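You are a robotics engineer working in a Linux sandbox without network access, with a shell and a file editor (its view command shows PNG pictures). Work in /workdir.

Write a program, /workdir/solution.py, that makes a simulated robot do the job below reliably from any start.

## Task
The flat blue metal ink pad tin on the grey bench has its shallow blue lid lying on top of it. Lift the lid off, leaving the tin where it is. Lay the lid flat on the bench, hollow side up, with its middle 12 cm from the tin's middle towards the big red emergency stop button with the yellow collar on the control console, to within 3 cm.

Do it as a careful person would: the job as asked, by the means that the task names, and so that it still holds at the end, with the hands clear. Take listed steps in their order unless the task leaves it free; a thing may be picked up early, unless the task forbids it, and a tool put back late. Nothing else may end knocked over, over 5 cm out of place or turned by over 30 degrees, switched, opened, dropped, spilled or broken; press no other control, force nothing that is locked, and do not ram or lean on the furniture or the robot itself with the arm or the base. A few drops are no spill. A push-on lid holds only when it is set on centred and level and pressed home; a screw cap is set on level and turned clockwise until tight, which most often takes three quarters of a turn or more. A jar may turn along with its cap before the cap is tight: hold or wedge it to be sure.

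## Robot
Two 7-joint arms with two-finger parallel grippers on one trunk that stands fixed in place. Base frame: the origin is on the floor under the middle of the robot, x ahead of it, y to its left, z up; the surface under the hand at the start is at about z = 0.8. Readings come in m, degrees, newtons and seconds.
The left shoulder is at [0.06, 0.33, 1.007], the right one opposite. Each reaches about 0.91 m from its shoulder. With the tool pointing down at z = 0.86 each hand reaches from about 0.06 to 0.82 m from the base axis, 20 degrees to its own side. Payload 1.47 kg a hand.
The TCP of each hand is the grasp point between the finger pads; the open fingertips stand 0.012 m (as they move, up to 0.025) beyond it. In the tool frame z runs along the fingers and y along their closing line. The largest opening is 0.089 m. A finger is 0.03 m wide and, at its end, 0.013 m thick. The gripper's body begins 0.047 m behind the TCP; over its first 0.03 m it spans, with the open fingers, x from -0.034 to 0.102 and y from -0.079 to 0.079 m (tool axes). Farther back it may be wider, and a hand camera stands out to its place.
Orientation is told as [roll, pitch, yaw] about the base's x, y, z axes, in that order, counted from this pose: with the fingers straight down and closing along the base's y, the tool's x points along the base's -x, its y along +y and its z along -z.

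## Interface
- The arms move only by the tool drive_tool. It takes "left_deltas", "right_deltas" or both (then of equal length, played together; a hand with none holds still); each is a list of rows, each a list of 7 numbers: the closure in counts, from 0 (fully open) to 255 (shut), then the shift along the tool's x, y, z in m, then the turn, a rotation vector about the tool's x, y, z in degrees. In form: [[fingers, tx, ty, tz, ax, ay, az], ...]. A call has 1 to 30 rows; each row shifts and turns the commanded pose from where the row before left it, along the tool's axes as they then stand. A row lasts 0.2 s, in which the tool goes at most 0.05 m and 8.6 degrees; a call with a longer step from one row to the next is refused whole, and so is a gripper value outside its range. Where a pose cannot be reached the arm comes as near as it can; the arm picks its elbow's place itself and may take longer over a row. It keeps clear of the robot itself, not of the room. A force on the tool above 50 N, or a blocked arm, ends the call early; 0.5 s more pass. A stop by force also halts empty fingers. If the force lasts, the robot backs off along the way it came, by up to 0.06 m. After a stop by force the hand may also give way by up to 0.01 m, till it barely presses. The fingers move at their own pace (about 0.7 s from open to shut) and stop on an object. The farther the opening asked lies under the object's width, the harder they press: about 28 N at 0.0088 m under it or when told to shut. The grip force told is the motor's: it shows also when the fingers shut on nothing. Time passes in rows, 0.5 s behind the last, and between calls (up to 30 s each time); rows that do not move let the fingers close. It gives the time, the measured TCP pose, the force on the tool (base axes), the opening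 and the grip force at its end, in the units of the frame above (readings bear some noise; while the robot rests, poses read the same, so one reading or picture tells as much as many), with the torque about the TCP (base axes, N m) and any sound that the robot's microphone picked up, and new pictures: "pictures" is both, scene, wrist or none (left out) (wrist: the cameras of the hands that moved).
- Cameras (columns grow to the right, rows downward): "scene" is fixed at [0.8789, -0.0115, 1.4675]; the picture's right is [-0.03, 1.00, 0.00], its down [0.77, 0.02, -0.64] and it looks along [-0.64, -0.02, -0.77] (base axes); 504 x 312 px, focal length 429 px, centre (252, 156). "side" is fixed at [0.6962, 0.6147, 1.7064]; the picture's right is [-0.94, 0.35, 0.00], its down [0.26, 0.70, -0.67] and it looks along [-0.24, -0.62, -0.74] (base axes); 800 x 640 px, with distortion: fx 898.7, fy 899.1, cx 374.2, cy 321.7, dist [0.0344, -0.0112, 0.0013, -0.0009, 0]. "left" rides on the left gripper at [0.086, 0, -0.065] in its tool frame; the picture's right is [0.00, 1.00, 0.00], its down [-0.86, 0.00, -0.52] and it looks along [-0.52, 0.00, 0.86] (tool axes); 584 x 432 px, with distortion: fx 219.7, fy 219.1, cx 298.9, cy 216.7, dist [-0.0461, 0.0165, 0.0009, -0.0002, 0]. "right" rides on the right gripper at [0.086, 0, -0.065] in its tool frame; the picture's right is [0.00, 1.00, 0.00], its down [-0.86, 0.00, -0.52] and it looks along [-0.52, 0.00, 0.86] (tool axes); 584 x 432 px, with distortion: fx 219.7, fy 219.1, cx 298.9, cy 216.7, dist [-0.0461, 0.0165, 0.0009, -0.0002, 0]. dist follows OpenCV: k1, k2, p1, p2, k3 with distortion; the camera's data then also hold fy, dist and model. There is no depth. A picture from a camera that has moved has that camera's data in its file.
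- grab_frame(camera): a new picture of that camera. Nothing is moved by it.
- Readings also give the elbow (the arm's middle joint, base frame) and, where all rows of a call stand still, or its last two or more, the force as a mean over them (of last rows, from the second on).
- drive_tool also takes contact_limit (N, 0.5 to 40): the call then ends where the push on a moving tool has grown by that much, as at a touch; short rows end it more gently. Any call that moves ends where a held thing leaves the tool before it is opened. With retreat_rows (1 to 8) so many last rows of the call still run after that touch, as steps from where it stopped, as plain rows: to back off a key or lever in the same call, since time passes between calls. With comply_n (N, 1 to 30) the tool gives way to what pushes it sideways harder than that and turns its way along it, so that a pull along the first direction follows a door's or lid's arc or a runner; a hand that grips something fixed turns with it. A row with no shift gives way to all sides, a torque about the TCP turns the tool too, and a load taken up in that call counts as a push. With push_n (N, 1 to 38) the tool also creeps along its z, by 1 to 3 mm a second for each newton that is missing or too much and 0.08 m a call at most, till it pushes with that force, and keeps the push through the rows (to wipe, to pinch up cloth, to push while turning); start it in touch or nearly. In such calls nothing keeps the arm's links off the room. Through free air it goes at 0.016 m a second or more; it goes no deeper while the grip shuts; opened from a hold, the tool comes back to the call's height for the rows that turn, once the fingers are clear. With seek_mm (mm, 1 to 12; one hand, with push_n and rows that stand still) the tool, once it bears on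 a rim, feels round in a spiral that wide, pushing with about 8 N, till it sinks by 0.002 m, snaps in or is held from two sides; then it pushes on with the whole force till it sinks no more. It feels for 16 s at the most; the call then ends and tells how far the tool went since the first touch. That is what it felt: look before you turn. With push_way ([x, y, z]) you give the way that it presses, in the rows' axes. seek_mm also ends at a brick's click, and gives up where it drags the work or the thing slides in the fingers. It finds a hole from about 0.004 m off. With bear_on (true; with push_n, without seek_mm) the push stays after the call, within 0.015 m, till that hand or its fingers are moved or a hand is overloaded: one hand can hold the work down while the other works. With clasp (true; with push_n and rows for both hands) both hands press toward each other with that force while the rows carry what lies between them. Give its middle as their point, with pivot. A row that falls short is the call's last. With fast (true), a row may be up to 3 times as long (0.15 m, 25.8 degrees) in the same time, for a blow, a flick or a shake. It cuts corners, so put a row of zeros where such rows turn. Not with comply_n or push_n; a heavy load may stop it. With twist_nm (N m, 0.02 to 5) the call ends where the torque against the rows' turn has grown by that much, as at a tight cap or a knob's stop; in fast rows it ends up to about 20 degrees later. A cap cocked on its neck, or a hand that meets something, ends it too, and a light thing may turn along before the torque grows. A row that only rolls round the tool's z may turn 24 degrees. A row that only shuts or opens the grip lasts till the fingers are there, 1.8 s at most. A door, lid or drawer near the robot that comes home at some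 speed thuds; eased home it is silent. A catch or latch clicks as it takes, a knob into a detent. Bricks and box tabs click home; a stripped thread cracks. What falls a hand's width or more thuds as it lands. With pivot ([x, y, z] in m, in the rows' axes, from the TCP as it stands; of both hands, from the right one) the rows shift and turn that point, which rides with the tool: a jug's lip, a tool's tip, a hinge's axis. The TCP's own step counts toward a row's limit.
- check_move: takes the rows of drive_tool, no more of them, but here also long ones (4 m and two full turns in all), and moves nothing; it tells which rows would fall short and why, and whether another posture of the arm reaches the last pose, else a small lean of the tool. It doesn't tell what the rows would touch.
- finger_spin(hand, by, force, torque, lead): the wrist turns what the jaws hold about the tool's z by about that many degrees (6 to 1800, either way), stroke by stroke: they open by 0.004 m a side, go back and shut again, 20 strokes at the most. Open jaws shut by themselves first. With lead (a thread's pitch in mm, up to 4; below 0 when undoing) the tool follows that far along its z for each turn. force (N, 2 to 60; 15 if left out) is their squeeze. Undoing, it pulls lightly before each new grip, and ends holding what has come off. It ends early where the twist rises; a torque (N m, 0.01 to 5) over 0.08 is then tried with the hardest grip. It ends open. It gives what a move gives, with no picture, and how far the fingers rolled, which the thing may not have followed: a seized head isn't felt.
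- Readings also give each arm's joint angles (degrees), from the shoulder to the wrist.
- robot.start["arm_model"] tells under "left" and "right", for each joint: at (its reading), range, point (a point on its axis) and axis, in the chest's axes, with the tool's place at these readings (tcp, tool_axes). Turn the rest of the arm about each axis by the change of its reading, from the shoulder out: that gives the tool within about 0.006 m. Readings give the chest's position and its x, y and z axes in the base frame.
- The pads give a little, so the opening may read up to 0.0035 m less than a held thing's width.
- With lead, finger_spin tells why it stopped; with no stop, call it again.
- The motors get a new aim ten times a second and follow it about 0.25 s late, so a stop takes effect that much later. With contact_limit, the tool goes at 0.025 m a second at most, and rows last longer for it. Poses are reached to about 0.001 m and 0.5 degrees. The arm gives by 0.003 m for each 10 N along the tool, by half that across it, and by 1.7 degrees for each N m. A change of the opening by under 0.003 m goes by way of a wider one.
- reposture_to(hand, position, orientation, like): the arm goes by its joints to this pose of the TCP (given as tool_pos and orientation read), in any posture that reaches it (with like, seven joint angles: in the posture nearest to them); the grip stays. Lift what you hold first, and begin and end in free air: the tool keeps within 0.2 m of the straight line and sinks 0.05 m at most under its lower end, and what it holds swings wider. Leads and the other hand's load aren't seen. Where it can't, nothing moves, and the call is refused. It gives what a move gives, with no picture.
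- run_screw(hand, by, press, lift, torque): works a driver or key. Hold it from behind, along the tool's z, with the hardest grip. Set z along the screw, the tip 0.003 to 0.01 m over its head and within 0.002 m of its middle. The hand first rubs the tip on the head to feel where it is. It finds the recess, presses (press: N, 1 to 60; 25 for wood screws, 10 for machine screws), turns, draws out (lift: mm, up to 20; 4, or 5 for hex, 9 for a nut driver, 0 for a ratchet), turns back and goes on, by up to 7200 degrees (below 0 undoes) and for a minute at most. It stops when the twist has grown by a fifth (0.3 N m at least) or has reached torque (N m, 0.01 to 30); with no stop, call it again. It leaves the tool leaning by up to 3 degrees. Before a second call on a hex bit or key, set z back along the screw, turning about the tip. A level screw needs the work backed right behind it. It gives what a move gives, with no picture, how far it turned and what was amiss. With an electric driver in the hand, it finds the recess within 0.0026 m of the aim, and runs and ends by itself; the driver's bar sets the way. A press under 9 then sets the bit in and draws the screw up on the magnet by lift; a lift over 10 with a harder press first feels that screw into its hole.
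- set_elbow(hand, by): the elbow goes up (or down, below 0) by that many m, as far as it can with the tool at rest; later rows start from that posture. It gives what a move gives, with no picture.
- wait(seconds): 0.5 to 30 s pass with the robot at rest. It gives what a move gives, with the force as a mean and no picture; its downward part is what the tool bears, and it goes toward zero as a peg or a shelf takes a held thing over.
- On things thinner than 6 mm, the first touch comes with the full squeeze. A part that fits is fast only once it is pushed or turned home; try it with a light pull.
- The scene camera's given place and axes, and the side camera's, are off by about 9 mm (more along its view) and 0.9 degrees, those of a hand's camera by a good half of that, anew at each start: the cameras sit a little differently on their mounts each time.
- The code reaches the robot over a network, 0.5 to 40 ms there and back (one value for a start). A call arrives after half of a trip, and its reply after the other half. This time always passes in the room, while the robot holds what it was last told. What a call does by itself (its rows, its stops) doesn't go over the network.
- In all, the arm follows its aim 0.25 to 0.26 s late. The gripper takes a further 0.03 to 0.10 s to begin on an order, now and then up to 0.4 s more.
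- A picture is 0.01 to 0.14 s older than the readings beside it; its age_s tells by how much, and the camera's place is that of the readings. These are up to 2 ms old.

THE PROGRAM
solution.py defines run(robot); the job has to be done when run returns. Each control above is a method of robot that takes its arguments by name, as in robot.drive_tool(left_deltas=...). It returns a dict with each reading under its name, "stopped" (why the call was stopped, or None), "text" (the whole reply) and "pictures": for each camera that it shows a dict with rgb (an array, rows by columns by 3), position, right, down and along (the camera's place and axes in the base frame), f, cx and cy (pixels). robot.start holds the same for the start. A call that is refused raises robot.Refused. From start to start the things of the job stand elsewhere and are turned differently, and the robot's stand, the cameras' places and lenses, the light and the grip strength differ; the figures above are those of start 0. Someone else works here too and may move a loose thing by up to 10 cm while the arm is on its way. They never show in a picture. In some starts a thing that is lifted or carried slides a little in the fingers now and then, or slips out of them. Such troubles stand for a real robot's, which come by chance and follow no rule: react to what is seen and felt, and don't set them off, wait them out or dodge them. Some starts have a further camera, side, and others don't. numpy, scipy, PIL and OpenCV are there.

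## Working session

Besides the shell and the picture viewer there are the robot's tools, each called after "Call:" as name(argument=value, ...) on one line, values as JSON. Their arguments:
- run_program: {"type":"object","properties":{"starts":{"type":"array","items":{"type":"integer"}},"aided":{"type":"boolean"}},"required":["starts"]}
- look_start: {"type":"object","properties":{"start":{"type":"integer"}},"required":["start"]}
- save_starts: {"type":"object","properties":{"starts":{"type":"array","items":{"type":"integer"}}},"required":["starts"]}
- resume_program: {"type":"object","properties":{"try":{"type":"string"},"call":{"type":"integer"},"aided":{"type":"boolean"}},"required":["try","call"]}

Start 0 reads:
time_s: 0.0
left_tool_pos: [0.3648, 0.1427, 1.0793]
left_orientation: [0.0, 0.0, 0.0]
left_ft_force: [0.2, 0.9, -0.3]
left_torque: [0.0, 0.01, -0.04]
left_finger_gap: 0.0886
left_finger_force: 0.1
left_joint angles: [61.4, -26.0, -23.2, 121.2, -10.0, 83.1, -138.5]
left_elbow: [0.0396, 0.4145, 1.2896]
right_tool_pos: [0.4213, -0.1912, 1.0598]
right_orientation: [0.0, -0.1, -0.1]
right_ft_force: [0.7, -0.4, 0.0]
right_torque: [0.01, 0.01, 0.01]
right_finger_gap: 0.0887
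right_finger_force: 0.0
right_joint angles: [81.8, -29.7, -47.7, 118.9, -21.7, 82.6, -138.9]
right_elbow: [0.0805, -0.4512, 1.2801]
chest position: [-0.0001, -0.0, 1.0071]
chest axes: [[1.0, -0.0002, 0.0], [0.0002, 1.0, 0.0], [0.0, 0.0, 1.0]]
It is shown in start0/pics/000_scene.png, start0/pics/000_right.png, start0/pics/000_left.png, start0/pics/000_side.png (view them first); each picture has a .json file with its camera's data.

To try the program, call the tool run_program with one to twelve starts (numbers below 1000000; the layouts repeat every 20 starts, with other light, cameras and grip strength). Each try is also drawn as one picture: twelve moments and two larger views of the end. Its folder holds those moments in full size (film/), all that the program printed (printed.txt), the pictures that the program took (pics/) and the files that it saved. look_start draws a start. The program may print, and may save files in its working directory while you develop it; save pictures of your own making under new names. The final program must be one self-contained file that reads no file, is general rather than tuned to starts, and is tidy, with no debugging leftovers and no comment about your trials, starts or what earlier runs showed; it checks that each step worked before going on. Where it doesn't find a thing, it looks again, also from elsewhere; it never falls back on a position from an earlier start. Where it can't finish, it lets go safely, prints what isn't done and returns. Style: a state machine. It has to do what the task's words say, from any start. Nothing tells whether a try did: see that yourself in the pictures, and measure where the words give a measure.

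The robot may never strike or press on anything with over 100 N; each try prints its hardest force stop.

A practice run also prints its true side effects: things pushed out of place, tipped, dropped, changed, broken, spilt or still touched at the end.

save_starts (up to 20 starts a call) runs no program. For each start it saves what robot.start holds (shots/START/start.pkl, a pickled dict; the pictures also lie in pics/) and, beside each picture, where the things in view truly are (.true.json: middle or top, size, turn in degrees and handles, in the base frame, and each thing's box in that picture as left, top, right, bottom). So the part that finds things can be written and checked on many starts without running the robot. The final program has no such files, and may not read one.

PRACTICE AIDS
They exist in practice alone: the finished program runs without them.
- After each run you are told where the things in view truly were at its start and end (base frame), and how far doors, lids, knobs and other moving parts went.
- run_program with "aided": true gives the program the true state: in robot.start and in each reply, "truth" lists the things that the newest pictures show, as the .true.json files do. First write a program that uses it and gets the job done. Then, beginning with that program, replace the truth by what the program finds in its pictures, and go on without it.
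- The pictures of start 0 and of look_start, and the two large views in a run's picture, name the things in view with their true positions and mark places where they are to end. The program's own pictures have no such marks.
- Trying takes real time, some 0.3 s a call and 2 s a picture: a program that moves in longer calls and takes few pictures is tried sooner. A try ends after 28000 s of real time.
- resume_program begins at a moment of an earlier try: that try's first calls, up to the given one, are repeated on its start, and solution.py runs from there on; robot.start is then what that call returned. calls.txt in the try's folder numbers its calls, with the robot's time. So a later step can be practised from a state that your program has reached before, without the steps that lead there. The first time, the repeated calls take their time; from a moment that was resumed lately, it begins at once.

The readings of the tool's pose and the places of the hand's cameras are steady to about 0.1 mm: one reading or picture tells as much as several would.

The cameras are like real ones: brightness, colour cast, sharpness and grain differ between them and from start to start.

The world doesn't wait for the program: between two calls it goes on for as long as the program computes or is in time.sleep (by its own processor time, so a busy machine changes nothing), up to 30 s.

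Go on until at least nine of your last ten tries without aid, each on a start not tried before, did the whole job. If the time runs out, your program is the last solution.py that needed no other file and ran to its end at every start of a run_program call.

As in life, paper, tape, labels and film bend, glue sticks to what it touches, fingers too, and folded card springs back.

```bash
cd /workdir; ls -laR . | head -50; cat start0/pics/*.json; nproc; python3 -c "import cv2,scipy,numpy;print(cv2.__version__,scipy.__version__,numpy.__version__)"
```

```text
.:
total 16
drwxr-xr-x  4 agent agent 4096 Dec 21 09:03 .
drwxr-xr-x 22 root  root  4096 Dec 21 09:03 ..
drwxr-xr-x  2 agent agent 4096 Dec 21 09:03 pics
drwxr-xr-x  3 agent agent 4096 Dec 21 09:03 start0

./pics:
total 8
drwxr-xr-x 2 agent agent 4096 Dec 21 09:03 .
drwxr-xr-x 4 agent agent 4096 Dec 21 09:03 ..

./start0:
total 12
drwxr-xr-x 3 agent agent 4096 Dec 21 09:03 .
drwxr-xr-x 4 agent agent 4096 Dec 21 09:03 ..
drwxr-xr-x 2 agent agent 4096 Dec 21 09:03 pics

./start0/pics:
total 1328
drwxr-xr-x 2 agent agent   4096 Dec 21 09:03 .
drwxr-xr-x 3 agent agent   4096 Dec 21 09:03 ..
-rw-r--r-- 1 agent agent    272 Jan  1  1970 000_left.json
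-rw-r--r-- 1 agent agent 297096 Jan  1  1970 000_left.png
-rw-r--r-- 1 agent agent    276 Jan  1  1970 000_right.json
-rw-r--r-- 1 agent agent 287198 Jan  1  1970 000_right.png
-rw-r--r-- 1 agent agent    199 Jan  1  1970 000_scene.json
-rw-r--r-- 1 agent agent 190668 Jan  1  1970 000_scene.png
-rw-r--r-- 1 agent agent    277 Jan  1  1970 000_side.json
-rw-r--r-- 1 agent agent 549145 Jan  1  1970 000_side.png
{"position": [0.2799, 0.1421, 1.1446], "right": [0.0029, 1.0, 0.0006], "down": [0.8554, -0.0028, 0.518], "along": [0.518, -0.001, -0.8554], "f": 219.7, "cx": 298.9, "cy": 216.7, "fy": 219.1, "dist": [-0.0461, 0.0165, 0.0009, -0.0002, 0], "model": "radial", "age_s": 0.021}{"position": [0.3354, -0.1905, 1.1249], "right": [0.0035, 1.0, 0.0004], "down": [0.8546, -0.0031, 0.5193], "along": [0.5193, -0.0015, -0.8546], "f": 219.7, "cx": 298.9, "cy": 216.7, "fy": 219.1, "dist": [-0.0461, 0.0165, 0.0009, -0.0002, 0], "model": "radial", "age_s": 0.014}{"position": [0.8789, -0.0115, 1.4675], "right": [-0.0304, 0.9995, 0.0], "down": [0.7706, 0.0234, -0.6369], "along": [-0.6366, -0.0194, -0.7709], "f": 428.6, "cx": 252.0, "cy": 156.0, "age_s": 0.045}{"position": [0.6962, 0.6147, 1.7064], "right": [-0.9355, 0.3532, 0.0], "down": [0.2629, 0.6964, -0.6678], "along": [-0.2359, -0.6247, -0.7444], "f": 898.7, "cx": 374.2, "cy": 321.7, "fy": 899.1, "dist": [0.0344, -0.0112, 0.0013, -0.0009, 0], "model": "radial", "age_s": 0.021}2
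4.12.0 1.16.1 2.3.5
```

View /workdir/start0/pics/000_scene.png

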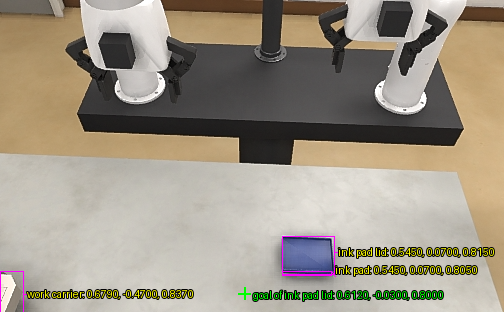

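View /workdir/start0/pics/000_side.png

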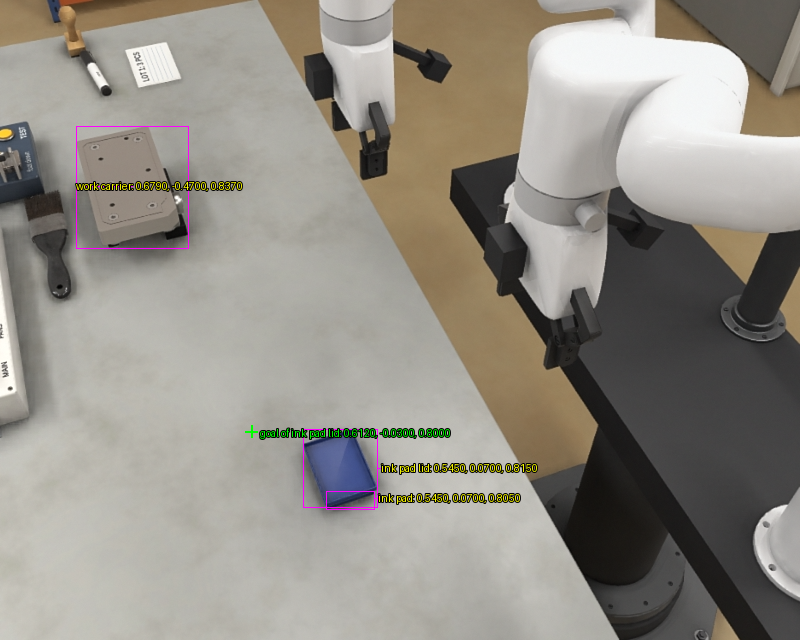

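View /workdir/start0/pics/000_left.png

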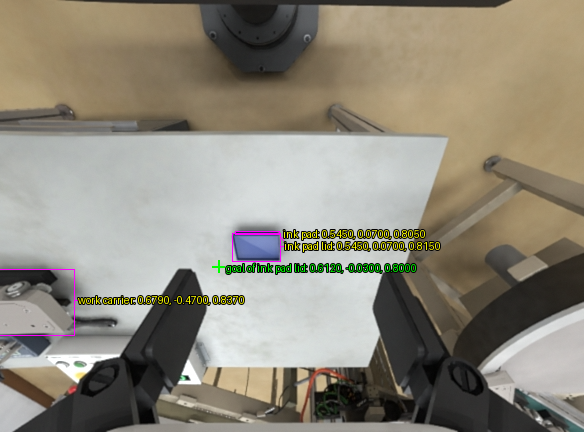

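View /workdir/start0/pics/000_right.png

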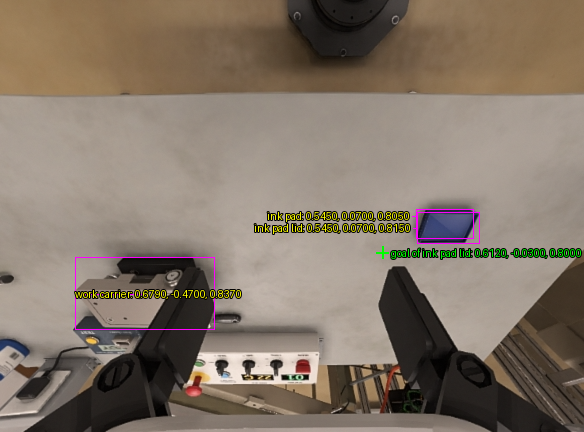

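Call:
save_starts(starts=[0,1,2,3,4,5,6,7,8,9,10,11,12,13,14,15,16,17,18,19])

```text
shots/0: start.pkl, pics/000_scene.true.json, pics/000_right.true.json, pics/000_left.true.json, pics/000_side.true.json
shots/1: start.pkl, pics/000_scene.true.json, pics/000_right.true.json, pics/000_left.true.json, pics/000_side.true.json
shots/2: start.pkl, pics/000_scene.true.json, pics/000_right.true.json, pics/000_left.true.json, pics/000_side.true.json
shots/3: start.pkl, pics/000_scene.true.json, pics/000_right.true.json, pics/000_left.true.json, pics/000_side.true.json
shots/4: start.pkl, pics/000_scene.true.json, pics/000_right.true.json, pics/000_left.true.json, pics/000_side.true.json
shots/5: start.pkl, pics/000_scene.true.json, pics/000_right.true.json, pics/000_left.true.json, pics/000_side.true.json
shots/6: start.pkl, pics/000_scene.true.json, pics/000_right.true.json, pics/000_left.true.json, pics/000_side.true.json
shots/7: start.pkl, pics/000_scene.true.json, pics/000_right.true.json, pics/000_left.true.json, pics/000_side.true.json
shots/8: start.pkl, pics/000_scene.true.json, pics/000_right.true.json, pics/000_left.true.json, pics/000_side.true.json
shots/9: start.pkl, pics/000_scene.true.json, pics/000_right.true.json, pics/000_left.true.json, pics/000_side.true.json
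shots/10: start.pkl, pics/000_scene.true.json, pics/000_right.true.json, pics/000_left.true.json, pics/000_side.true.json
shots/11: start.pkl, pics/000_scene.true.json, pics/000_right.true.json, pics/000_left.true.json, pics/000_side.true.json
shots/12: start.pkl, pics/000_scene.true.json, pics/000_right.true.json, pics/000_left.true.json, pics/000_side.true.json
shots/13: start.pkl, pics/000_scene.true.json, pics/000_right.true.json, pics/000_left.true.json, pics/000_side.true.json
shots/14: start.pkl, pics/000_scene.true.json, pics/000_right.true.json, pics/000_left.true.json, pics/000_side.true.json
shots/15: start.pkl, pics/000_scene.true.json, pics/000_right.true.json, pics/000_left.true.json, pics/000_side.true.json
shots/16: start.pkl, pics/000_scene.true.json, pics/000_right.true.json, pics/000_left.true.json, pics/000_side.true.json
shots/17: start.pkl, pics/000_scene.true.json, pics/000_right.true.json, pics/000_left.true.json, pics/000_side.true.json
shots/18: start.pkl, pics/000_scene.true.json, pics/000_right.true.json, pics/000_left.true.json, pics/000_side.true.json
shots/19: start.pkl, pics/000_scene.true.json, pics/000_right.true.json, pics/000_left.true.json, pics/000_side.true.json
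```

```bash
cd /workdir; ls -R shots/0 shots/1; for c in scene right left side; do cat shots/0/pics/000_$c.true.json; echo; done; python3 -c "
import pickle
s=pickle.load(open('shots/0/start.pkl','rb'))
for k,v in s.items():
    if k=='pictures':
        for c,p in v.items(): print(c,{a:(b if a!='rgb' else b.shape) for a,b in p.items()})
    else: print(k,':',v)
"
```

```text
shots/0:
pics
start.pkl

shots/0/pics:
000_left.json
000_left.png
000_left.true.json
000_right.json
000_right.png
000_right.true.json
000_scene.json
000_scene.png
000_scene.true.json
000_side.json
000_side.png
000_side.true.json

shots/1:
pics
start.pkl

shots/1/pics:
000_left.json
000_left.png
000_left.true.json
000_right.json
000_right.png
000_right.true.json
000_scene.json
000_scene.png
000_scene.true.json
000_side.json
000_side.png
000_side.true.json
{"time_s": 0.0, "things": [{"name": "ink pad lid", "centre": [0.545, 0.07, 0.815], "size": [0.086, 0.062, 0.008], "yaw": -90.0, "tilt": 0, "foot_top_z": [0.811, 0.819], "box": [282, 236, 334, 274]}, {"name": "grey bench top", "top": [0.7, -0.32, 0.8], "size": [1.38, 0.7], "yaw": -90.0}, {"name": "ink pad", "centre": [0.545, 0.07, 0.805], "size": [0.082, 0.058, 0.011], "yaw": -90.0, "tilt": 0, "foot_top_z": [0.8, 0.811], "box": [282, 271, 331, 275]}, {"name": "work carrier", "centre": [0.679, -0.47, 0.837], "size": [0.215, 0.122, 0.074], "yaw": -90.0, "tilt": 0, "foot_top_z": [0.8, 0.874], "box": [0, 271, 23, 312]}]}
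{"time_s": 0.0, "things": [{"name": "ink pad lid", "centre": [0.545, 0.07, 0.815], "size": [0.086, 0.062, 0.008], "yaw": -90.0, "tilt": 0, "foot_top_z": [0.811, 0.819], "box": [417, 212, 479, 243]}, {"name": "grey bench top", "top": [0.7, -0.32, 0.8], "size": [1.38, 0.7], "yaw": -90.0}, {"name": "ink pad", "centre": [0.545, 0.07, 0.805], "size": [0.082, 0.058, 0.011], "yaw": -90.0, "tilt": 0, "foot_top_z": [0.8, 0.811], "box": [416, 209, 473, 238]}, {"name": "work carrier", "centre": [0.679, -0.47, 0.837], "size": [0.215, 0.122, 0.074], "yaw": -90.0, "tilt": 0, "foot_top_z": [0.8, 0.874], "box": [75, 257, 214, 329]}]}
{"time_s": 0.0, "things": [{"name": "ink pad lid", "centre": [0.545, 0.07, 0.815], "size": [0.086, 0.062, 0.008], "yaw": -90.0, "tilt": 0, "foot_top_z": [0.811, 0.819], "box": [232, 233, 280, 261]}, {"name": "grey bench top", "top": [0.7, -0.32, 0.8], "size": [1.38, 0.7], "yaw": -90.0}, {"name": "ink pad", "centre": [0.545, 0.07, 0.805], "size": [0.082, 0.058, 0.011], "yaw": -90.0, "tilt": 0, "foot_top_z": [0.8, 0.811], "box": [235, 231, 279, 234]}, {"name": "work carrier", "centre": [0.679, -0.47, 0.837], "size": [0.215, 0.122, 0.074], "yaw": -90.0, "tilt": 0, "foot_top_z": [0.8, 0.874], "box": [-3, 269, 74, 335]}]}
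{"time_s": 0.0, "things": [{"name": "ink pad lid", "centre": [0.545, 0.07, 0.815], "size": [0.086, 0.062, 0.008], "yaw": -90.0, "tilt": 0, "foot_top_z": [0.811, 0.819], "box": [303, 429, 377, 507]}, {"name": "grey bench top", "top": [0.7, -0.32, 0.8], "size": [1.38, 0.7], "yaw": -90.0}, {"name": "ink pad", "centre": [0.545, 0.07, 0.805], "size": [0.082, 0.058, 0.011], "yaw": -90.0, "tilt": 0, "foot_top_z": [0.8, 0.811], "box": [326, 491, 374, 509]}, {"name": "work carrier", "centre": [0.679, -0.47, 0.837], "size": [0.215, 0.122, 0.074], "yaw": -90.0, "tilt": 0, "foot_top_z": [0.8, 0.874], "box": [76, 126, 188, 248]}]}
stopped : None
text : time_s: 0.0
left_tool_pos: [0.3648, 0.1427, 1.0793]
left_orientation: [0.0, 0.0, 0.0]
left_ft_force: [0.2, 0.9, -0.3]
left_torque: [0.0, 0.01, -0.04]
left_finger_gap: 0.0886
left_finger_force: 0.1
left_joint angles: [61.4, -26.0, -23.2, 121.2, -10.0, 83.1, -138.5]
left_elbow: [0.0396, 0.4145, 1.2896]
right_tool_pos: [0.4213, -0.1912, 1.0598]
right_orientation: [0.0, -0.1, -0.1]
right_ft_force: [0.7, -0.4, 0.0]
right_torque: [0.01, 0.01, 0.01]
right_finger_gap: 0.0887
right_finger_force: 0.0
right_joint angles: [81.8, -29.7, -47.7, 118.9, -21.7, 82.6, -138.9]
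right_elbow: [0.0805, -0.4512, 1.2801]
chest position: [-0.0001, -0.0, 1.0071]
chest axes: [[1.0, -0.0002, 0.0], [0.0002, 1.0, 0.0], [0.0, 0.0, 1.0]]
time_s : 0.0
left_tool_pos : [0.3648, 0.1427, 1.0793]
left_orientation : [0.0, 0.0, 0.0]
left_ft_force : [0.2, 0.9, -0.3]
left_torque : [0.0, 0.01, -0.04]
left_finger_gap : 0.0886
left_finger_force : 0.1
left_joint angles : [61.4, -26.0, -23.2, 121.2, -10.0, 83.1, -138.5]
left_elbow : [0.0396, 0.4145, 1.2896]
right_tool_pos : [0.4213, -0.1912, 1.0598]
right_orientation : [0.0, -0.1, -0.1]
right_ft_force : [0.7, -0.4, 0.0]
right_torque : [0.01, 0.01, 0.01]
right_finger_gap : 0.0887
right_finger_force : 0.0
right_joint angles : [81.8, -29.7, -47.7, 118.9, -21.7, 82.6, -138.9]
right_elbow : [0.0805, -0.4512, 1.2801]
chest position : [-0.0001, -0.0, 1.0071]
chest axes : [[1.0, -0.0002, 0.0], [0.0002, 1.0, 0.0], [0.0, 0.0, 1.0]]
scene {'position': array([ 0.8789, -0.0115,  1.4675]), 'right': array([-0.0304,  0.9995,  0.    ]), 'down': array([ 0.7706,  0.0234, -0.6369]), 'along': array([-0.6366, -0.0194, -0.7709]), 'f': 428.6, 'cx': 252.0, 'cy': 156.0, 'age_s': 0.045, 'rgb': (312, 504, 3)}
right {'position': array([ 0.3354, -0.1905,  1.1249]), 'right': array([3.5e-03, 1.0e+00, 4.0e-04]), 'down': array([ 0.8546, -0.0031,  0.5193]), 'along': array([ 0.5193, -0.0015, -0.8546]), 'f': 219.7, 'cx': 298.9, 'cy': 216.7, 'fy': 219.1, 'dist': array([-0.0461,  0.0165,  0.0009, -0.0002,  0.    ]), 'model': 'radial', 'age_s': 0.014, 'rgb': (432, 584, 3)}
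left {'position': array([0.2799, 0.1421, 1.1446]), 'right': array([2.9e-03, 1.0e+00, 6.0e-04]), 'down': array([ 0.8554, -0.0028,  0.518 ]), 'along': array([ 0.518 , -0.001 , -0.8554]), 'f': 219.7, 'cx': 298.9, 'cy': 216.7, 'fy': 219.1, 'dist': array([-0.0461,  0.0165,  0.0009, -0.0002,  0.    ]), 'model': 'radial', 'age_s': 0.021, 'rgb': (432, 584, 3)}
side {'position': array([0.6962, 0.6147, 1.7064]), 'right': array([-0.9355,  0.3532,  0.    ]), 'down': array([ 0.2629,  0.6964, -0.6678]), 'along': array([-0.2359, -0.6247, -0.7444]), 'f': 898.7, 'cx': 374.2, 'cy': 321.7, 'fy': 899.1, 'dist': array([ 0.0344, -0.0112,  0.0013, -0.0009,  0.    ]), 'model': 'radial', 'age_s': 0.021, 'rgb': (640, 800, 3)}
arm_model : {'left': {'at': [61.4, -26.0, -23.21, 121.16, -10.02, 83.08, -138.47], 'range': [[-175.0, 175.0], [-116.0, 118.0], [-175.0, 175.0], [-3.0, 181.0], [-175.0, 175.0], [-95.0, 178.0], [-175.0, 175.0]], 'point': [[0.06, 0.33, 0.0], [0.06, 0.33, 0.0], [-0.0015, 0.4428, 0.2634], [0.0374, 0.4146, 0.2845], [0.3078, 0.1931, 0.319], [0.3078, 0.1931, 0.319], [0.3647, 0.1427, 0.222]], 'axis': [[0.0, 0.0, -1.0], [0.878, 0.4787, 0.0], [0.2098, -0.3848, -0.8988], [0.6374, 0.7509, -0.1728], [-0.743, 0.6583, 0.1204], [0.6632, 0.7485, 0.0], [-0.0001, 0.0001, 1.0]], 'slides': [False, False, False, False, False, False, False], 'tcp': [0.3647, 0.1427, 0.0722], 'tool_axes': [[-1.0, 0.0002, -0.0001], [0.0002, 1.0, -0.0001], [0.0001, -0.0001, -1.0]]}, 'right': {'at': [81.81, -29.67, -47.69, 118.93, -21.71, 82.57, -138.89], 'range': [[-175.0, 175.0], [-116.0, 118.0], [-175.0, 175.0], [-3.0, 181.0], [-175.0, 175.0], [-95.0, 178.0], [-175.0, 175.0]], 'point': [[0.06, -0.33, 0.0], [0.06, -0.33, 0.0], [0.0393, -0.4735, 0.2546], [0.0821, -0.4487, 0.2721], [0.364, -0.241, 0.2994], [0.364, -0.241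, 0.2994], [0.4214, -0.1911, 0.2025]], 'axis': [[0.0, 0.0, 1.0], [-0.9898, 0.1425, 0.0], [-0.0705, -0.4899, 0.8689], [-0.5747, 0.7319, 0.366], [0.7477, 0.6515, -0.1287], [-0.657, 0.7539, -0.0009], [0.0011, -0.0002, -1.0]], 'slides': [False, False, False, False, False, False, False], 'tcp': [0.4216, -0.1912, 0.0527], 'tool_axes': [[-1.0, 0.0007, -0.0011], [0.0007, 1.0, -0.0002], [0.0011, -0.0002, -1.0]]}}
```

```bash
cd /workdir; cat > tabl.py <<'E'
import pickle,json,glob,numpy as np
for i in range(20):
    s=pickle.load(open(f'shots/{i}/start.pkl','rb'))
    th={}
    for f in glob.glob(f'shots/{i}/pics/*.true.json'):
        for t in json.load(open(f))['things']: th[t['name']]=t
    print(i,list(s['pictures']),s['left_tool_pos'],s['left_orientation'],s['right_tool_pos'],s['right_orientation'], s['chest position'])
    for n,t in th.items():
        print('    ',{k:v for k,v in t.items() if k!='box'})
E
python3 tabl.py
```

```text
0 ['scene', 'right', 'left', 'side'] [0.3648, 0.1427, 1.0793] [0.0, 0.0, 0.0] [0.4213, -0.1912, 1.0598] [0.0, -0.1, -0.1] [-0.0001, -0.0, 1.0071]
     {'name': 'ink pad lid', 'centre': [0.545, 0.07, 0.815], 'size': [0.086, 0.062, 0.008], 'yaw': -90.0, 'tilt': 0, 'foot_top_z': [0.811, 0.819]}
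     {'name': 'grey bench top', 'top': [0.7, -0.32, 0.8], 'size': [1.38, 0.7], 'yaw': -90.0}
     {'name': 'ink pad', 'centre': [0.545, 0.07, 0.805], 'size': [0.082, 0.058, 0.011], 'yaw': -90.0, 'tilt': 0, 'foot_top_z': [0.8, 0.811]}
     {'name': 'work carrier', 'centre': [0.679, -0.47, 0.837], 'size': [0.215, 0.122, 0.074], 'yaw': -90.0, 'tilt': 0, 'foot_top_z': [0.8, 0.874]}
1 ['scene', 'right', 'left', 'side'] [0.3676, 0.1349, 1.0902] [0.0, 0.0, 0.0] [0.4335, -0.1621, 1.0113] [0.0, 0.0, 0.0] [-0.0002, 0.0, 1.0071]
     {'name': 'ink pad lid', 'centre': [0.59, 0.07, 0.815], 'size': [0.086, 0.062, 0.008], 'yaw': -90.0, 'tilt': 0, 'foot_top_z': [0.811, 0.819]}
     {'name': 'grey bench top', 'top': [0.75, -0.32, 0.8], 'size': [1.38, 0.7], 'yaw': -90.0}
     {'name': 'ink pad', 'centre': [0.59, 0.07, 0.805], 'size': [0.082, 0.058, 0.011], 'yaw': -90.0, 'tilt': 0, 'foot_top_z': [0.8, 0.811]}
2 ['scene', 'right', 'left', 'side'] [0.3652, 0.1413, 1.0812] [0.0, 0.0, 0.0] [0.5279, -0.2967, 1.0071] [0.0, 0.0, -0.1] [-0.0001, -0.0001, 1.0069]
     {'name': 'ink pad lid', 'centre': [0.466, 0.02, 0.815], 'size': [0.086, 0.062, 0.008], 'yaw': -90.0, 'tilt': 0, 'foot_top_z': [0.811, 0.819]}
     {'name': 'grey bench top', 'top': [0.7, -0.37, 0.8], 'size': [1.38, 0.7], 'yaw': -90.0}
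     {'name': 'work carrier', 'centre': [0.679, -0.52, 0.837], 'size': [0.215, 0.122, 0.074], 'yaw': -90.0, 'tilt': 0, 'foot_top_z': [0.8, 0.874]}
     {'name': 'ink pad', 'centre': [0.466, 0.02, 0.805], 'size': [0.082, 0.058, 0.011], 'yaw': -90.0, 'tilt': 0, 'foot_top_z': [0.8, 0.811]}
     {'name': 'dusting brush', 'centre': [0.81, -0.492, 0.808], 'size': [0.22, 0.051, 0.017], 'yaw': -90.0, 'tilt': 0, 'foot_top_z': [0.8, 0.817], 'handles': [[0.81, -0.428, 0.808]]}
     {'name': 'fan switch', 'centre': [0.918, -0.295, 0.865], 'handles': [[0.918, -0.295, 0.872]], 'moves': 'turns', 'axis': [0.0, 0.0, -1.0], 'pivot': [0.918, -0.295, 0.855], 'now': 0.0, 'shut_open': [0.0, 120.0]}
     {'name': 'belt switch', 'centre': [0.918, -0.363, 0.865], 'handles': [[0.918, -0.363, 0.872]], 'moves': 'turns', 'axis': [0.0, 0.0, -1.0], 'pivot': [0.918, -0.363, 0.855], 'now': 0.0, 'shut_open': [-50.0, 50.0]}
     {'name': 'main switch', 'centre': [0.918, -0.23, 0.865], 'handles': [[0.918, -0.23, 0.872]], 'moves': 'turns', 'axis': [0.0, 0.0, -1.0], 'pivot': [0.918, -0.23, 0.855], 'now': 90.0, 'shut_open': [0.0, 90.0]}
     {'name': 'table direction switch', 'centre': [0.918, -0.43, 0.865], 'handles': [[0.918, -0.43, 0.872]], 'moves': 'turns', 'axis': [0.0, 0.0, -1.0], 'pivot': [0.918, -0.43, 0.855], 'now': 0.0, 'shut_open': [0.0, 90.0]}
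3 ['scene', 'right', 'left', 'side'] [0.4091, 0.2164, 1.0665] [0.0, 0.0, 0.0] [0.4443, -0.1287, 1.0489] [0.0, 0.0, 0.0] [-0.0001, 0.0, 1.007]
     {'name': 'ink pad lid', 'centre': [0.615, 0.07, 0.815], 'size': [0.086, 0.062, 0.008], 'yaw': -90.0, 'tilt': 0, 'foot_top_z': [0.811, 0.819]}
     {'name': 'grey bench top', 'top': [0.75, -0.32, 0.8], 'size': [1.38, 0.7], 'yaw': -90.0}
     {'name': 'ink pad', 'centre': [0.615, 0.07, 0.805], 'size': [0.082, 0.058, 0.011], 'yaw': -90.0, 'tilt': 0, 'foot_top_z': [0.8, 0.811]}
4 ['scene', 'right', 'left', 'side'] [0.4354, 0.309, 1.0396] [0.0, 0.0, 0.0] [0.4356, -0.1563, 1.0639] [0.0, -0.1, -0.1] [-0.0001, 0.0, 1.007]
     {'name': 'ink pad lid', 'centre': [0.645, 0.156, 0.815], 'size': [0.086, 0.062, 0.008], 'yaw': -90.0, 'tilt': 0, 'foot_top_z': [0.811, 0.819]}
     {'name': 'grey bench top', 'top': [0.7, -0.27, 0.8], 'size': [1.38, 0.7], 'yaw': -90.0}
     {'name': 'ink pad', 'centre': [0.645, 0.156, 0.805], 'size': [0.082, 0.058, 0.011], 'yaw': -90.0, 'tilt': 0, 'foot_top_z': [0.8, 0.811]}
     {'name': 'work carrier', 'centre': [0.679, -0.42, 0.837], 'size': [0.215, 0.122, 0.074], 'yaw': -90.0, 'tilt': 0, 'foot_top_z': [0.8, 0.874]}
5 ['scene', 'right', 'left', 'side'] [0.4191, 0.1961, 1.0142] [0.0, 0.0, 0.0] [0.375, -0.1123, 1.0921] [0.0, 0.0, 0.0] [-0.0, -0.0001, 1.007]
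     {'name': 'ink pad lid', 'centre': [0.638, 0.12, 0.815], 'size': [0.086, 0.062, 0.008], 'yaw': -90.0, 'tilt': 0, 'foot_top_z': [0.811, 0.819]}
     {'name': 'grey bench top', 'top': [0.65, -0.27, 0.8], 'size': [1.38, 0.7], 'yaw': -90.0}
     {'name': 'ink pad', 'centre': [0.638, 0.12, 0.805], 'size': [0.082, 0.058, 0.011], 'yaw': -90.0, 'tilt': 0, 'foot_top_z': [0.8, 0.811]}
6 ['scene', 'right', 'left', 'side'] [0.435, 0.158, 1.0133] [0.0, 0.0, 0.0] [0.4253, -0.1825, 1.0822] [0.0, 0.0, 0.0] [-0.0001, 0.0, 1.007]
     {'name': 'ink pad lid', 'centre': [0.631, 0.07, 0.815], 'size': [0.086, 0.062, 0.008], 'yaw': -90.0, 'tilt': 0, 'foot_top_z': [0.811, 0.819]}
     {'name': 'grey bench top', 'top': [0.75, -0.32, 0.8], 'size': [1.38, 0.7], 'yaw': -90.0}
     {'name': 'ink pad', 'centre': [0.631, 0.07, 0.805], 'size': [0.082, 0.058, 0.011], 'yaw': -90.0, 'tilt': 0, 'foot_top_z': [0.8, 0.811]}
7 ['scene', 'right', 'left', 'side'] [0.4016, 0.2304, 1.0538] [0.0, 0.0, 0.0] [0.4448, -0.1274, 1.0193] [0.0, 0.0, 0.0] [0.0001, -0.0002, 1.0072]
     {'name': 'ink pad lid', 'centre': [0.502, 0.12, 0.815], 'size': [0.086, 0.062, 0.008], 'yaw': -90.0, 'tilt': 0, 'foot_top_z': [0.811, 0.819]}
     {'name': 'grey bench top', 'top': [0.75, -0.27, 0.8], 'size': [1.38, 0.7], 'yaw': -90.0}
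     {'name': 'ink pad', 'centre': [0.502, 0.12, 0.805], 'size': [0.082, 0.058, 0.011], 'yaw': -90.0, 'tilt': 0, 'foot_top_z': [0.8, 0.811]}
     {'name': 'work carrier', 'centre': [0.729, -0.42, 0.837], 'size': [0.215, 0.122, 0.074], 'yaw': -90.0, 'tilt': 0, 'foot_top_z': [0.8, 0.874]}
8 ['scene', 'right', 'left', 'side'] [0.3605, 0.1529, 1.0878] [0.0, 0.0, 0.0] [0.4391, -0.1471, 1.0623] [0.0, -0.1, -0.1] [0.0, -0.0, 1.0069]
     {'name': 'ink pad lid', 'centre': [0.559, 0.07, 0.815], 'size': [0.086, 0.062, 0.008], 'yaw': -90.0, 'tilt': 0, 'foot_top_z': [0.811, 0.819]}
     {'name': 'grey bench top', 'top': [0.65, -0.32, 0.8], 'size': [1.38, 0.7], 'yaw': -90.0}
     {'name': 'ink pad', 'centre': [0.559, 0.07, 0.805], 'size': [0.082, 0.058, 0.011], 'yaw': -90.0, 'tilt': 0, 'foot_top_z': [0.8, 0.811]}
     {'name': 'work carrier', 'centre': [0.629, -0.47, 0.837], 'size': [0.215, 0.122, 0.074], 'yaw': -90.0, 'tilt': 0, 'foot_top_z': [0.8, 0.874]}
9 ['scene', 'right', 'left', 'side'] [0.4123, 0.2651, 1.1057] [0.0, 0.0, 0.0] [0.4287, -0.1747, 1.0584] [0.0, -0.1, -0.1] [0.0001, 0.0002, 1.0071]
     {'name': 'ink pad lid', 'centre': [0.645, 0.127, 0.815], 'size': [0.086, 0.062, 0.008], 'yaw': -90.0, 'tilt': 0, 'foot_top_z': [0.811, 0.819]}
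     {'name': 'grey bench top', 'top': [0.7, -0.32, 0.8], 'size': [1.38, 0.7], 'yaw': -90.0}
     {'name': 'ink pad', 'centre': [0.645, 0.127, 0.805], 'size': [0.082, 0.058, 0.011], 'yaw': -90.0, 'tilt': 0, 'foot_top_z': [0.8, 0.811]}
     {'name': 'work carrier', 'centre': [0.679, -0.47, 0.837], 'size': [0.215, 0.122, 0.074], 'yaw': -90.0, 'tilt': 0, 'foot_top_z': [0.8, 0.874]}
10 ['scene', 'right', 'left', 'side'] [0.4822, 0.2298, 1.0088] [0.0, -0.1, 0.0] [0.4332, -0.1631, 0.9981] [0.0, 0.0, 0.0] [0.0001, 0.0001, 1.007]
     {'name': 'ink pad lid', 'centre': [0.648, 0.12, 0.815], 'size': [0.086, 0.062, 0.008], 'yaw': -90.0, 'tilt': 0, 'foot_top_z': [0.811, 0.819]}
     {'name': 'grey bench top', 'top': [0.75, -0.27, 0.8], 'size': [1.38, 0.7], 'yaw': -90.0}
     {'name': 'ink pad', 'centre': [0.648, 0.12, 0.805], 'size': [0.082, 0.058, 0.011], 'yaw': -90.0, 'tilt': 0, 'foot_top_z': [0.8, 0.811]}
     {'name': 'work carrier', 'centre': [0.729, -0.42, 0.837], 'size': [0.215, 0.122, 0.074], 'yaw': -90.0, 'tilt': 0, 'foot_top_z': [0.8, 0.874]}
11 ['scene', 'right', 'left', 'side'] [0.4065, 0.2216, 1.0371] [0.0, 0.0, 0.0] [0.4249, -0.183, 1.0371] [0.0, 0.0, 0.0] [0.0001, 0.0, 1.0072]
     {'name': 'ink pad lid', 'centre': [0.486, 0.07, 0.815], 'size': [0.086, 0.062, 0.008], 'yaw': -90.0, 'tilt': 0, 'foot_top_z': [0.811, 0.819]}
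     {'name': 'grey bench top', 'top': [0.7, -0.32, 0.8], 'size': [1.38, 0.7], 'yaw': -90.0}
     {'name': 'ink pad', 'centre': [0.486, 0.07, 0.805], 'size': [0.082, 0.058, 0.011], 'yaw': -90.0, 'tilt': 0, 'foot_top_z': [0.8, 0.811]}
     {'name': 'work carrier', 'centre': [0.679, -0.47, 0.837], 'size': [0.215, 0.122, 0.074], 'yaw': -90.0, 'tilt': 0, 'foot_top_z': [0.8, 0.874]}
12 ['scene', 'right', 'left', 'side'] [0.4414, 0.3006, 1.0428] [0.0, 0.0, 0.0] [0.441, -0.1402, 0.9988] [0.0, 0.0, 0.0] [0.0, 0.0, 1.007]
     {'name': 'ink pad lid', 'centre': [0.548, 0.12, 0.815], 'size': [0.086, 0.062, 0.008], 'yaw': -90.0, 'tilt': 0, 'foot_top_z': [0.811, 0.819]}
     {'name': 'grey bench top', 'top': [0.75, -0.27, 0.8], 'size': [1.38, 0.7], 'yaw': -90.0}
     {'name': 'ink pad', 'centre': [0.548, 0.12, 0.805], 'size': [0.082, 0.058, 0.011], 'yaw': -90.0, 'tilt': 0, 'foot_top_z': [0.8, 0.811]}
     {'name': 'work carrier', 'centre': [0.729, -0.42, 0.837], 'size': [0.215, 0.122, 0.074], 'yaw': -90.0, 'tilt': 0, 'foot_top_z': [0.8, 0.874]}
13 ['scene', 'right', 'left', 'side'] [0.4346, 0.1596, 1.017] [0.0, 0.0, 0.0] [0.3615, -0.1503, 1.0913] [0.0, 0.0, 0.0] [-0.0001, -0.0001, 1.007]
     {'name': 'ink pad lid', 'centre': [0.574, 0.07, 0.815], 'size': [0.086, 0.062, 0.008], 'yaw': -90.0, 'tilt': 0, 'foot_top_z': [0.811, 0.819]}
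     {'name': 'grey bench top', 'top': [0.7, -0.32, 0.8], 'size': [1.38, 0.7], 'yaw': -90.0}
     {'name': 'ink pad', 'centre': [0.574, 0.07, 0.805], 'size': [0.082, 0.058, 0.011], 'yaw': -90.0, 'tilt': 0, 'foot_top_z': [0.8, 0.811]}
14 ['scene', 'right', 'left', 'side'] [0.3802, 0.2637, 1.1062] [0.0, 0.0, 0.0] [0.453, -0.0951, 1.0237] [0.0, 0.0, 0.0] [0.0001, -0.0002, 1.0071]
     {'name': 'ink pad lid', 'centre': [0.58, 0.12, 0.815], 'size': [0.086, 0.062, 0.008], 'yaw': -90.0, 'tilt': 0, 'foot_top_z': [0.811, 0.819]}
     {'name': 'grey bench top', 'top': [0.75, -0.27, 0.8], 'size': [1.38, 0.7], 'yaw': -90.0}
     {'name': 'ink pad', 'centre': [0.58, 0.12, 0.805], 'size': [0.082, 0.058, 0.011], 'yaw': -90.0, 'tilt': 0, 'foot_top_z': [0.8, 0.811]}
15 ['scene', 'right', 'left', 'side'] [0.4022, 0.2285, 1.1061] [0.0, 0.0, 0.0] [0.4881, -0.1083, 1.0417] [0.0, 0.0, 0.0] [0.0, 0.0, 1.007]
     {'name': 'ink pad lid', 'centre': [0.478, 0.12, 0.815], 'size': [0.086, 0.062, 0.008], 'yaw': -90.0, 'tilt': 0, 'foot_top_z': [0.811, 0.819]}
     {'name': 'grey bench top', 'top': [0.7, -0.27, 0.8], 'size': [1.38, 0.7], 'yaw': -90.0}
     {'name': 'ink pad', 'centre': [0.478, 0.12, 0.805], 'size': [0.082, 0.058, 0.011], 'yaw': -90.0, 'tilt': 0, 'foot_top_z': [0.8, 0.811]}
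     {'name': 'work carrier', 'centre': [0.679, -0.42, 0.837], 'size': [0.215, 0.122, 0.074], 'yaw': -90.0, 'tilt': 0, 'foot_top_z': [0.8, 0.874]}
16 ['scene', 'right', 'left', 'side'] [0.4476, 0.1171, 1.0513] [0.0, 0.0, 0.0] [0.4411, -0.2353, 1.0079] [0.0, 0.0, -0.1] [0.0002, 0.0, 1.0069]
     {'name': 'ink pad lid', 'centre': [0.531, 0.02, 0.815], 'size': [0.086, 0.062, 0.008], 'yaw': -90.0, 'tilt': 0, 'foot_top_z': [0.811, 0.819]}
     {'name': 'grey bench top', 'top': [0.7, -0.37, 0.8], 'size': [1.38, 0.7], 'yaw': -90.0}
     {'name': 'ink pad', 'centre': [0.531, 0.02, 0.805], 'size': [0.082, 0.058, 0.011], 'yaw': -90.0, 'tilt': 0, 'foot_top_z': [0.8, 0.811]}
     {'name': 'work carrier', 'centre': [0.679, -0.52, 0.837], 'size': [0.215, 0.122, 0.074], 'yaw': -90.0, 'tilt': 0, 'foot_top_z': [0.8, 0.874]}
17 ['scene', 'right', 'left', 'side'] [0.3468, 0.1818, 1.106] [0.0, 0.0, 0.0] [0.3539, -0.1677, 1.0966] [0.0, 0.0, 0.0] [-0.0, -0.0001, 1.007]
     {'name': 'ink pad lid', 'centre': [0.645, 0.083, 0.815], 'size': [0.086, 0.062, 0.008], 'yaw': -90.0, 'tilt': 0, 'foot_top_z': [0.811, 0.819]}
     {'name': 'grey bench top', 'top': [0.7, -0.37, 0.8], 'size': [1.38, 0.7], 'yaw': -90.0}
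     {'name': 'ink pad', 'centre': [0.645, 0.083, 0.805], 'size': [0.082, 0.058, 0.011], 'yaw': -90.0, 'tilt': 0, 'foot_top_z': [0.8, 0.811]}
18 ['scene', 'right', 'left', 'side'] [0.4019, 0.2294, 1.0712] [0.0, 0.0, 0.0] [0.4445, -0.1283, 1.0393] [0.0, 0.0, 0.0] [-0.0001, 0.0002, 1.0069]
     {'name': 'ink pad lid', 'centre': [0.561, 0.07, 0.815], 'size': [0.086, 0.062, 0.008], 'yaw': -90.0, 'tilt': 0, 'foot_top_z': [0.811, 0.819]}
     {'name': 'grey bench top', 'top': [0.75, -0.32, 0.8], 'size': [1.38, 0.7], 'yaw': -90.0}
     {'name': 'ink pad', 'centre': [0.561, 0.07, 0.805], 'size': [0.082, 0.058, 0.011], 'yaw': -90.0, 'tilt': 0, 'foot_top_z': [0.8, 0.811]}
19 ['scene', 'right', 'left', 'side'] [0.4578, 0.2263, 1.0038] [0.0, 0.0, 0.0] [0.4282, -0.175, 1.0412] [0.0, 0.0, 0.0] [0.0, 0.0, 1.0071]
     {'name': 'ink pad lid', 'centre': [0.626, 0.12, 0.815], 'size': [0.086, 0.062, 0.008], 'yaw': -90.0, 'tilt': 0, 'foot_top_z': [0.811, 0.819]}
     {'name': 'grey bench top', 'top': [0.65, -0.27, 0.8], 'size': [1.38, 0.7], 'yaw': -90.0}
     {'name': 'ink pad', 'centre': [0.626, 0.12, 0.805], 'size': [0.082, 0.058, 0.011], 'yaw': -90.0, 'tilt': 0, 'foot_top_z': [0.8, 0.811]}
     {'name': 'work carrier', 'centre': [0.629, -0.42, 0.837], 'size': [0.215, 0.122, 0.074], 'yaw': -90.0, 'tilt': 0, 'foot_top_z': [0.8, 0.874]}
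```

```bash
cd /workdir; cat > mont.py <<'E'
import pickle,numpy as np,cv2
for cam in ['left','right','scene','side']:
  for part in range(2):
    ims=[]
    for i in range(part*10,part*10+10):
        s=pickle.load(open(f'shots/{i}/start.pkl','rb'))
        if cam in s['pictures']:
            im=s['pictures'][cam]['rgb'][:,:,::-1].copy()
        else: im=np.zeros((432,584,3),np.uint8)
        im=cv2.resize(im,(500,370),interpolation=cv2.INTER_AREA)
        cv2.putText(im,str(i),(5,25),0,0.9,(0,255,0),2)
        ims.append(im)
    ims+= [np.zeros_like(ims[0])]*2
    cv2.imwrite(f'pics/m_{cam}{part}.png',np.vstack([np.hstack(ims[k*4:k*4+4]) for k in range(3)]))
E
python3 mont.py
```

```text
(no output)
```

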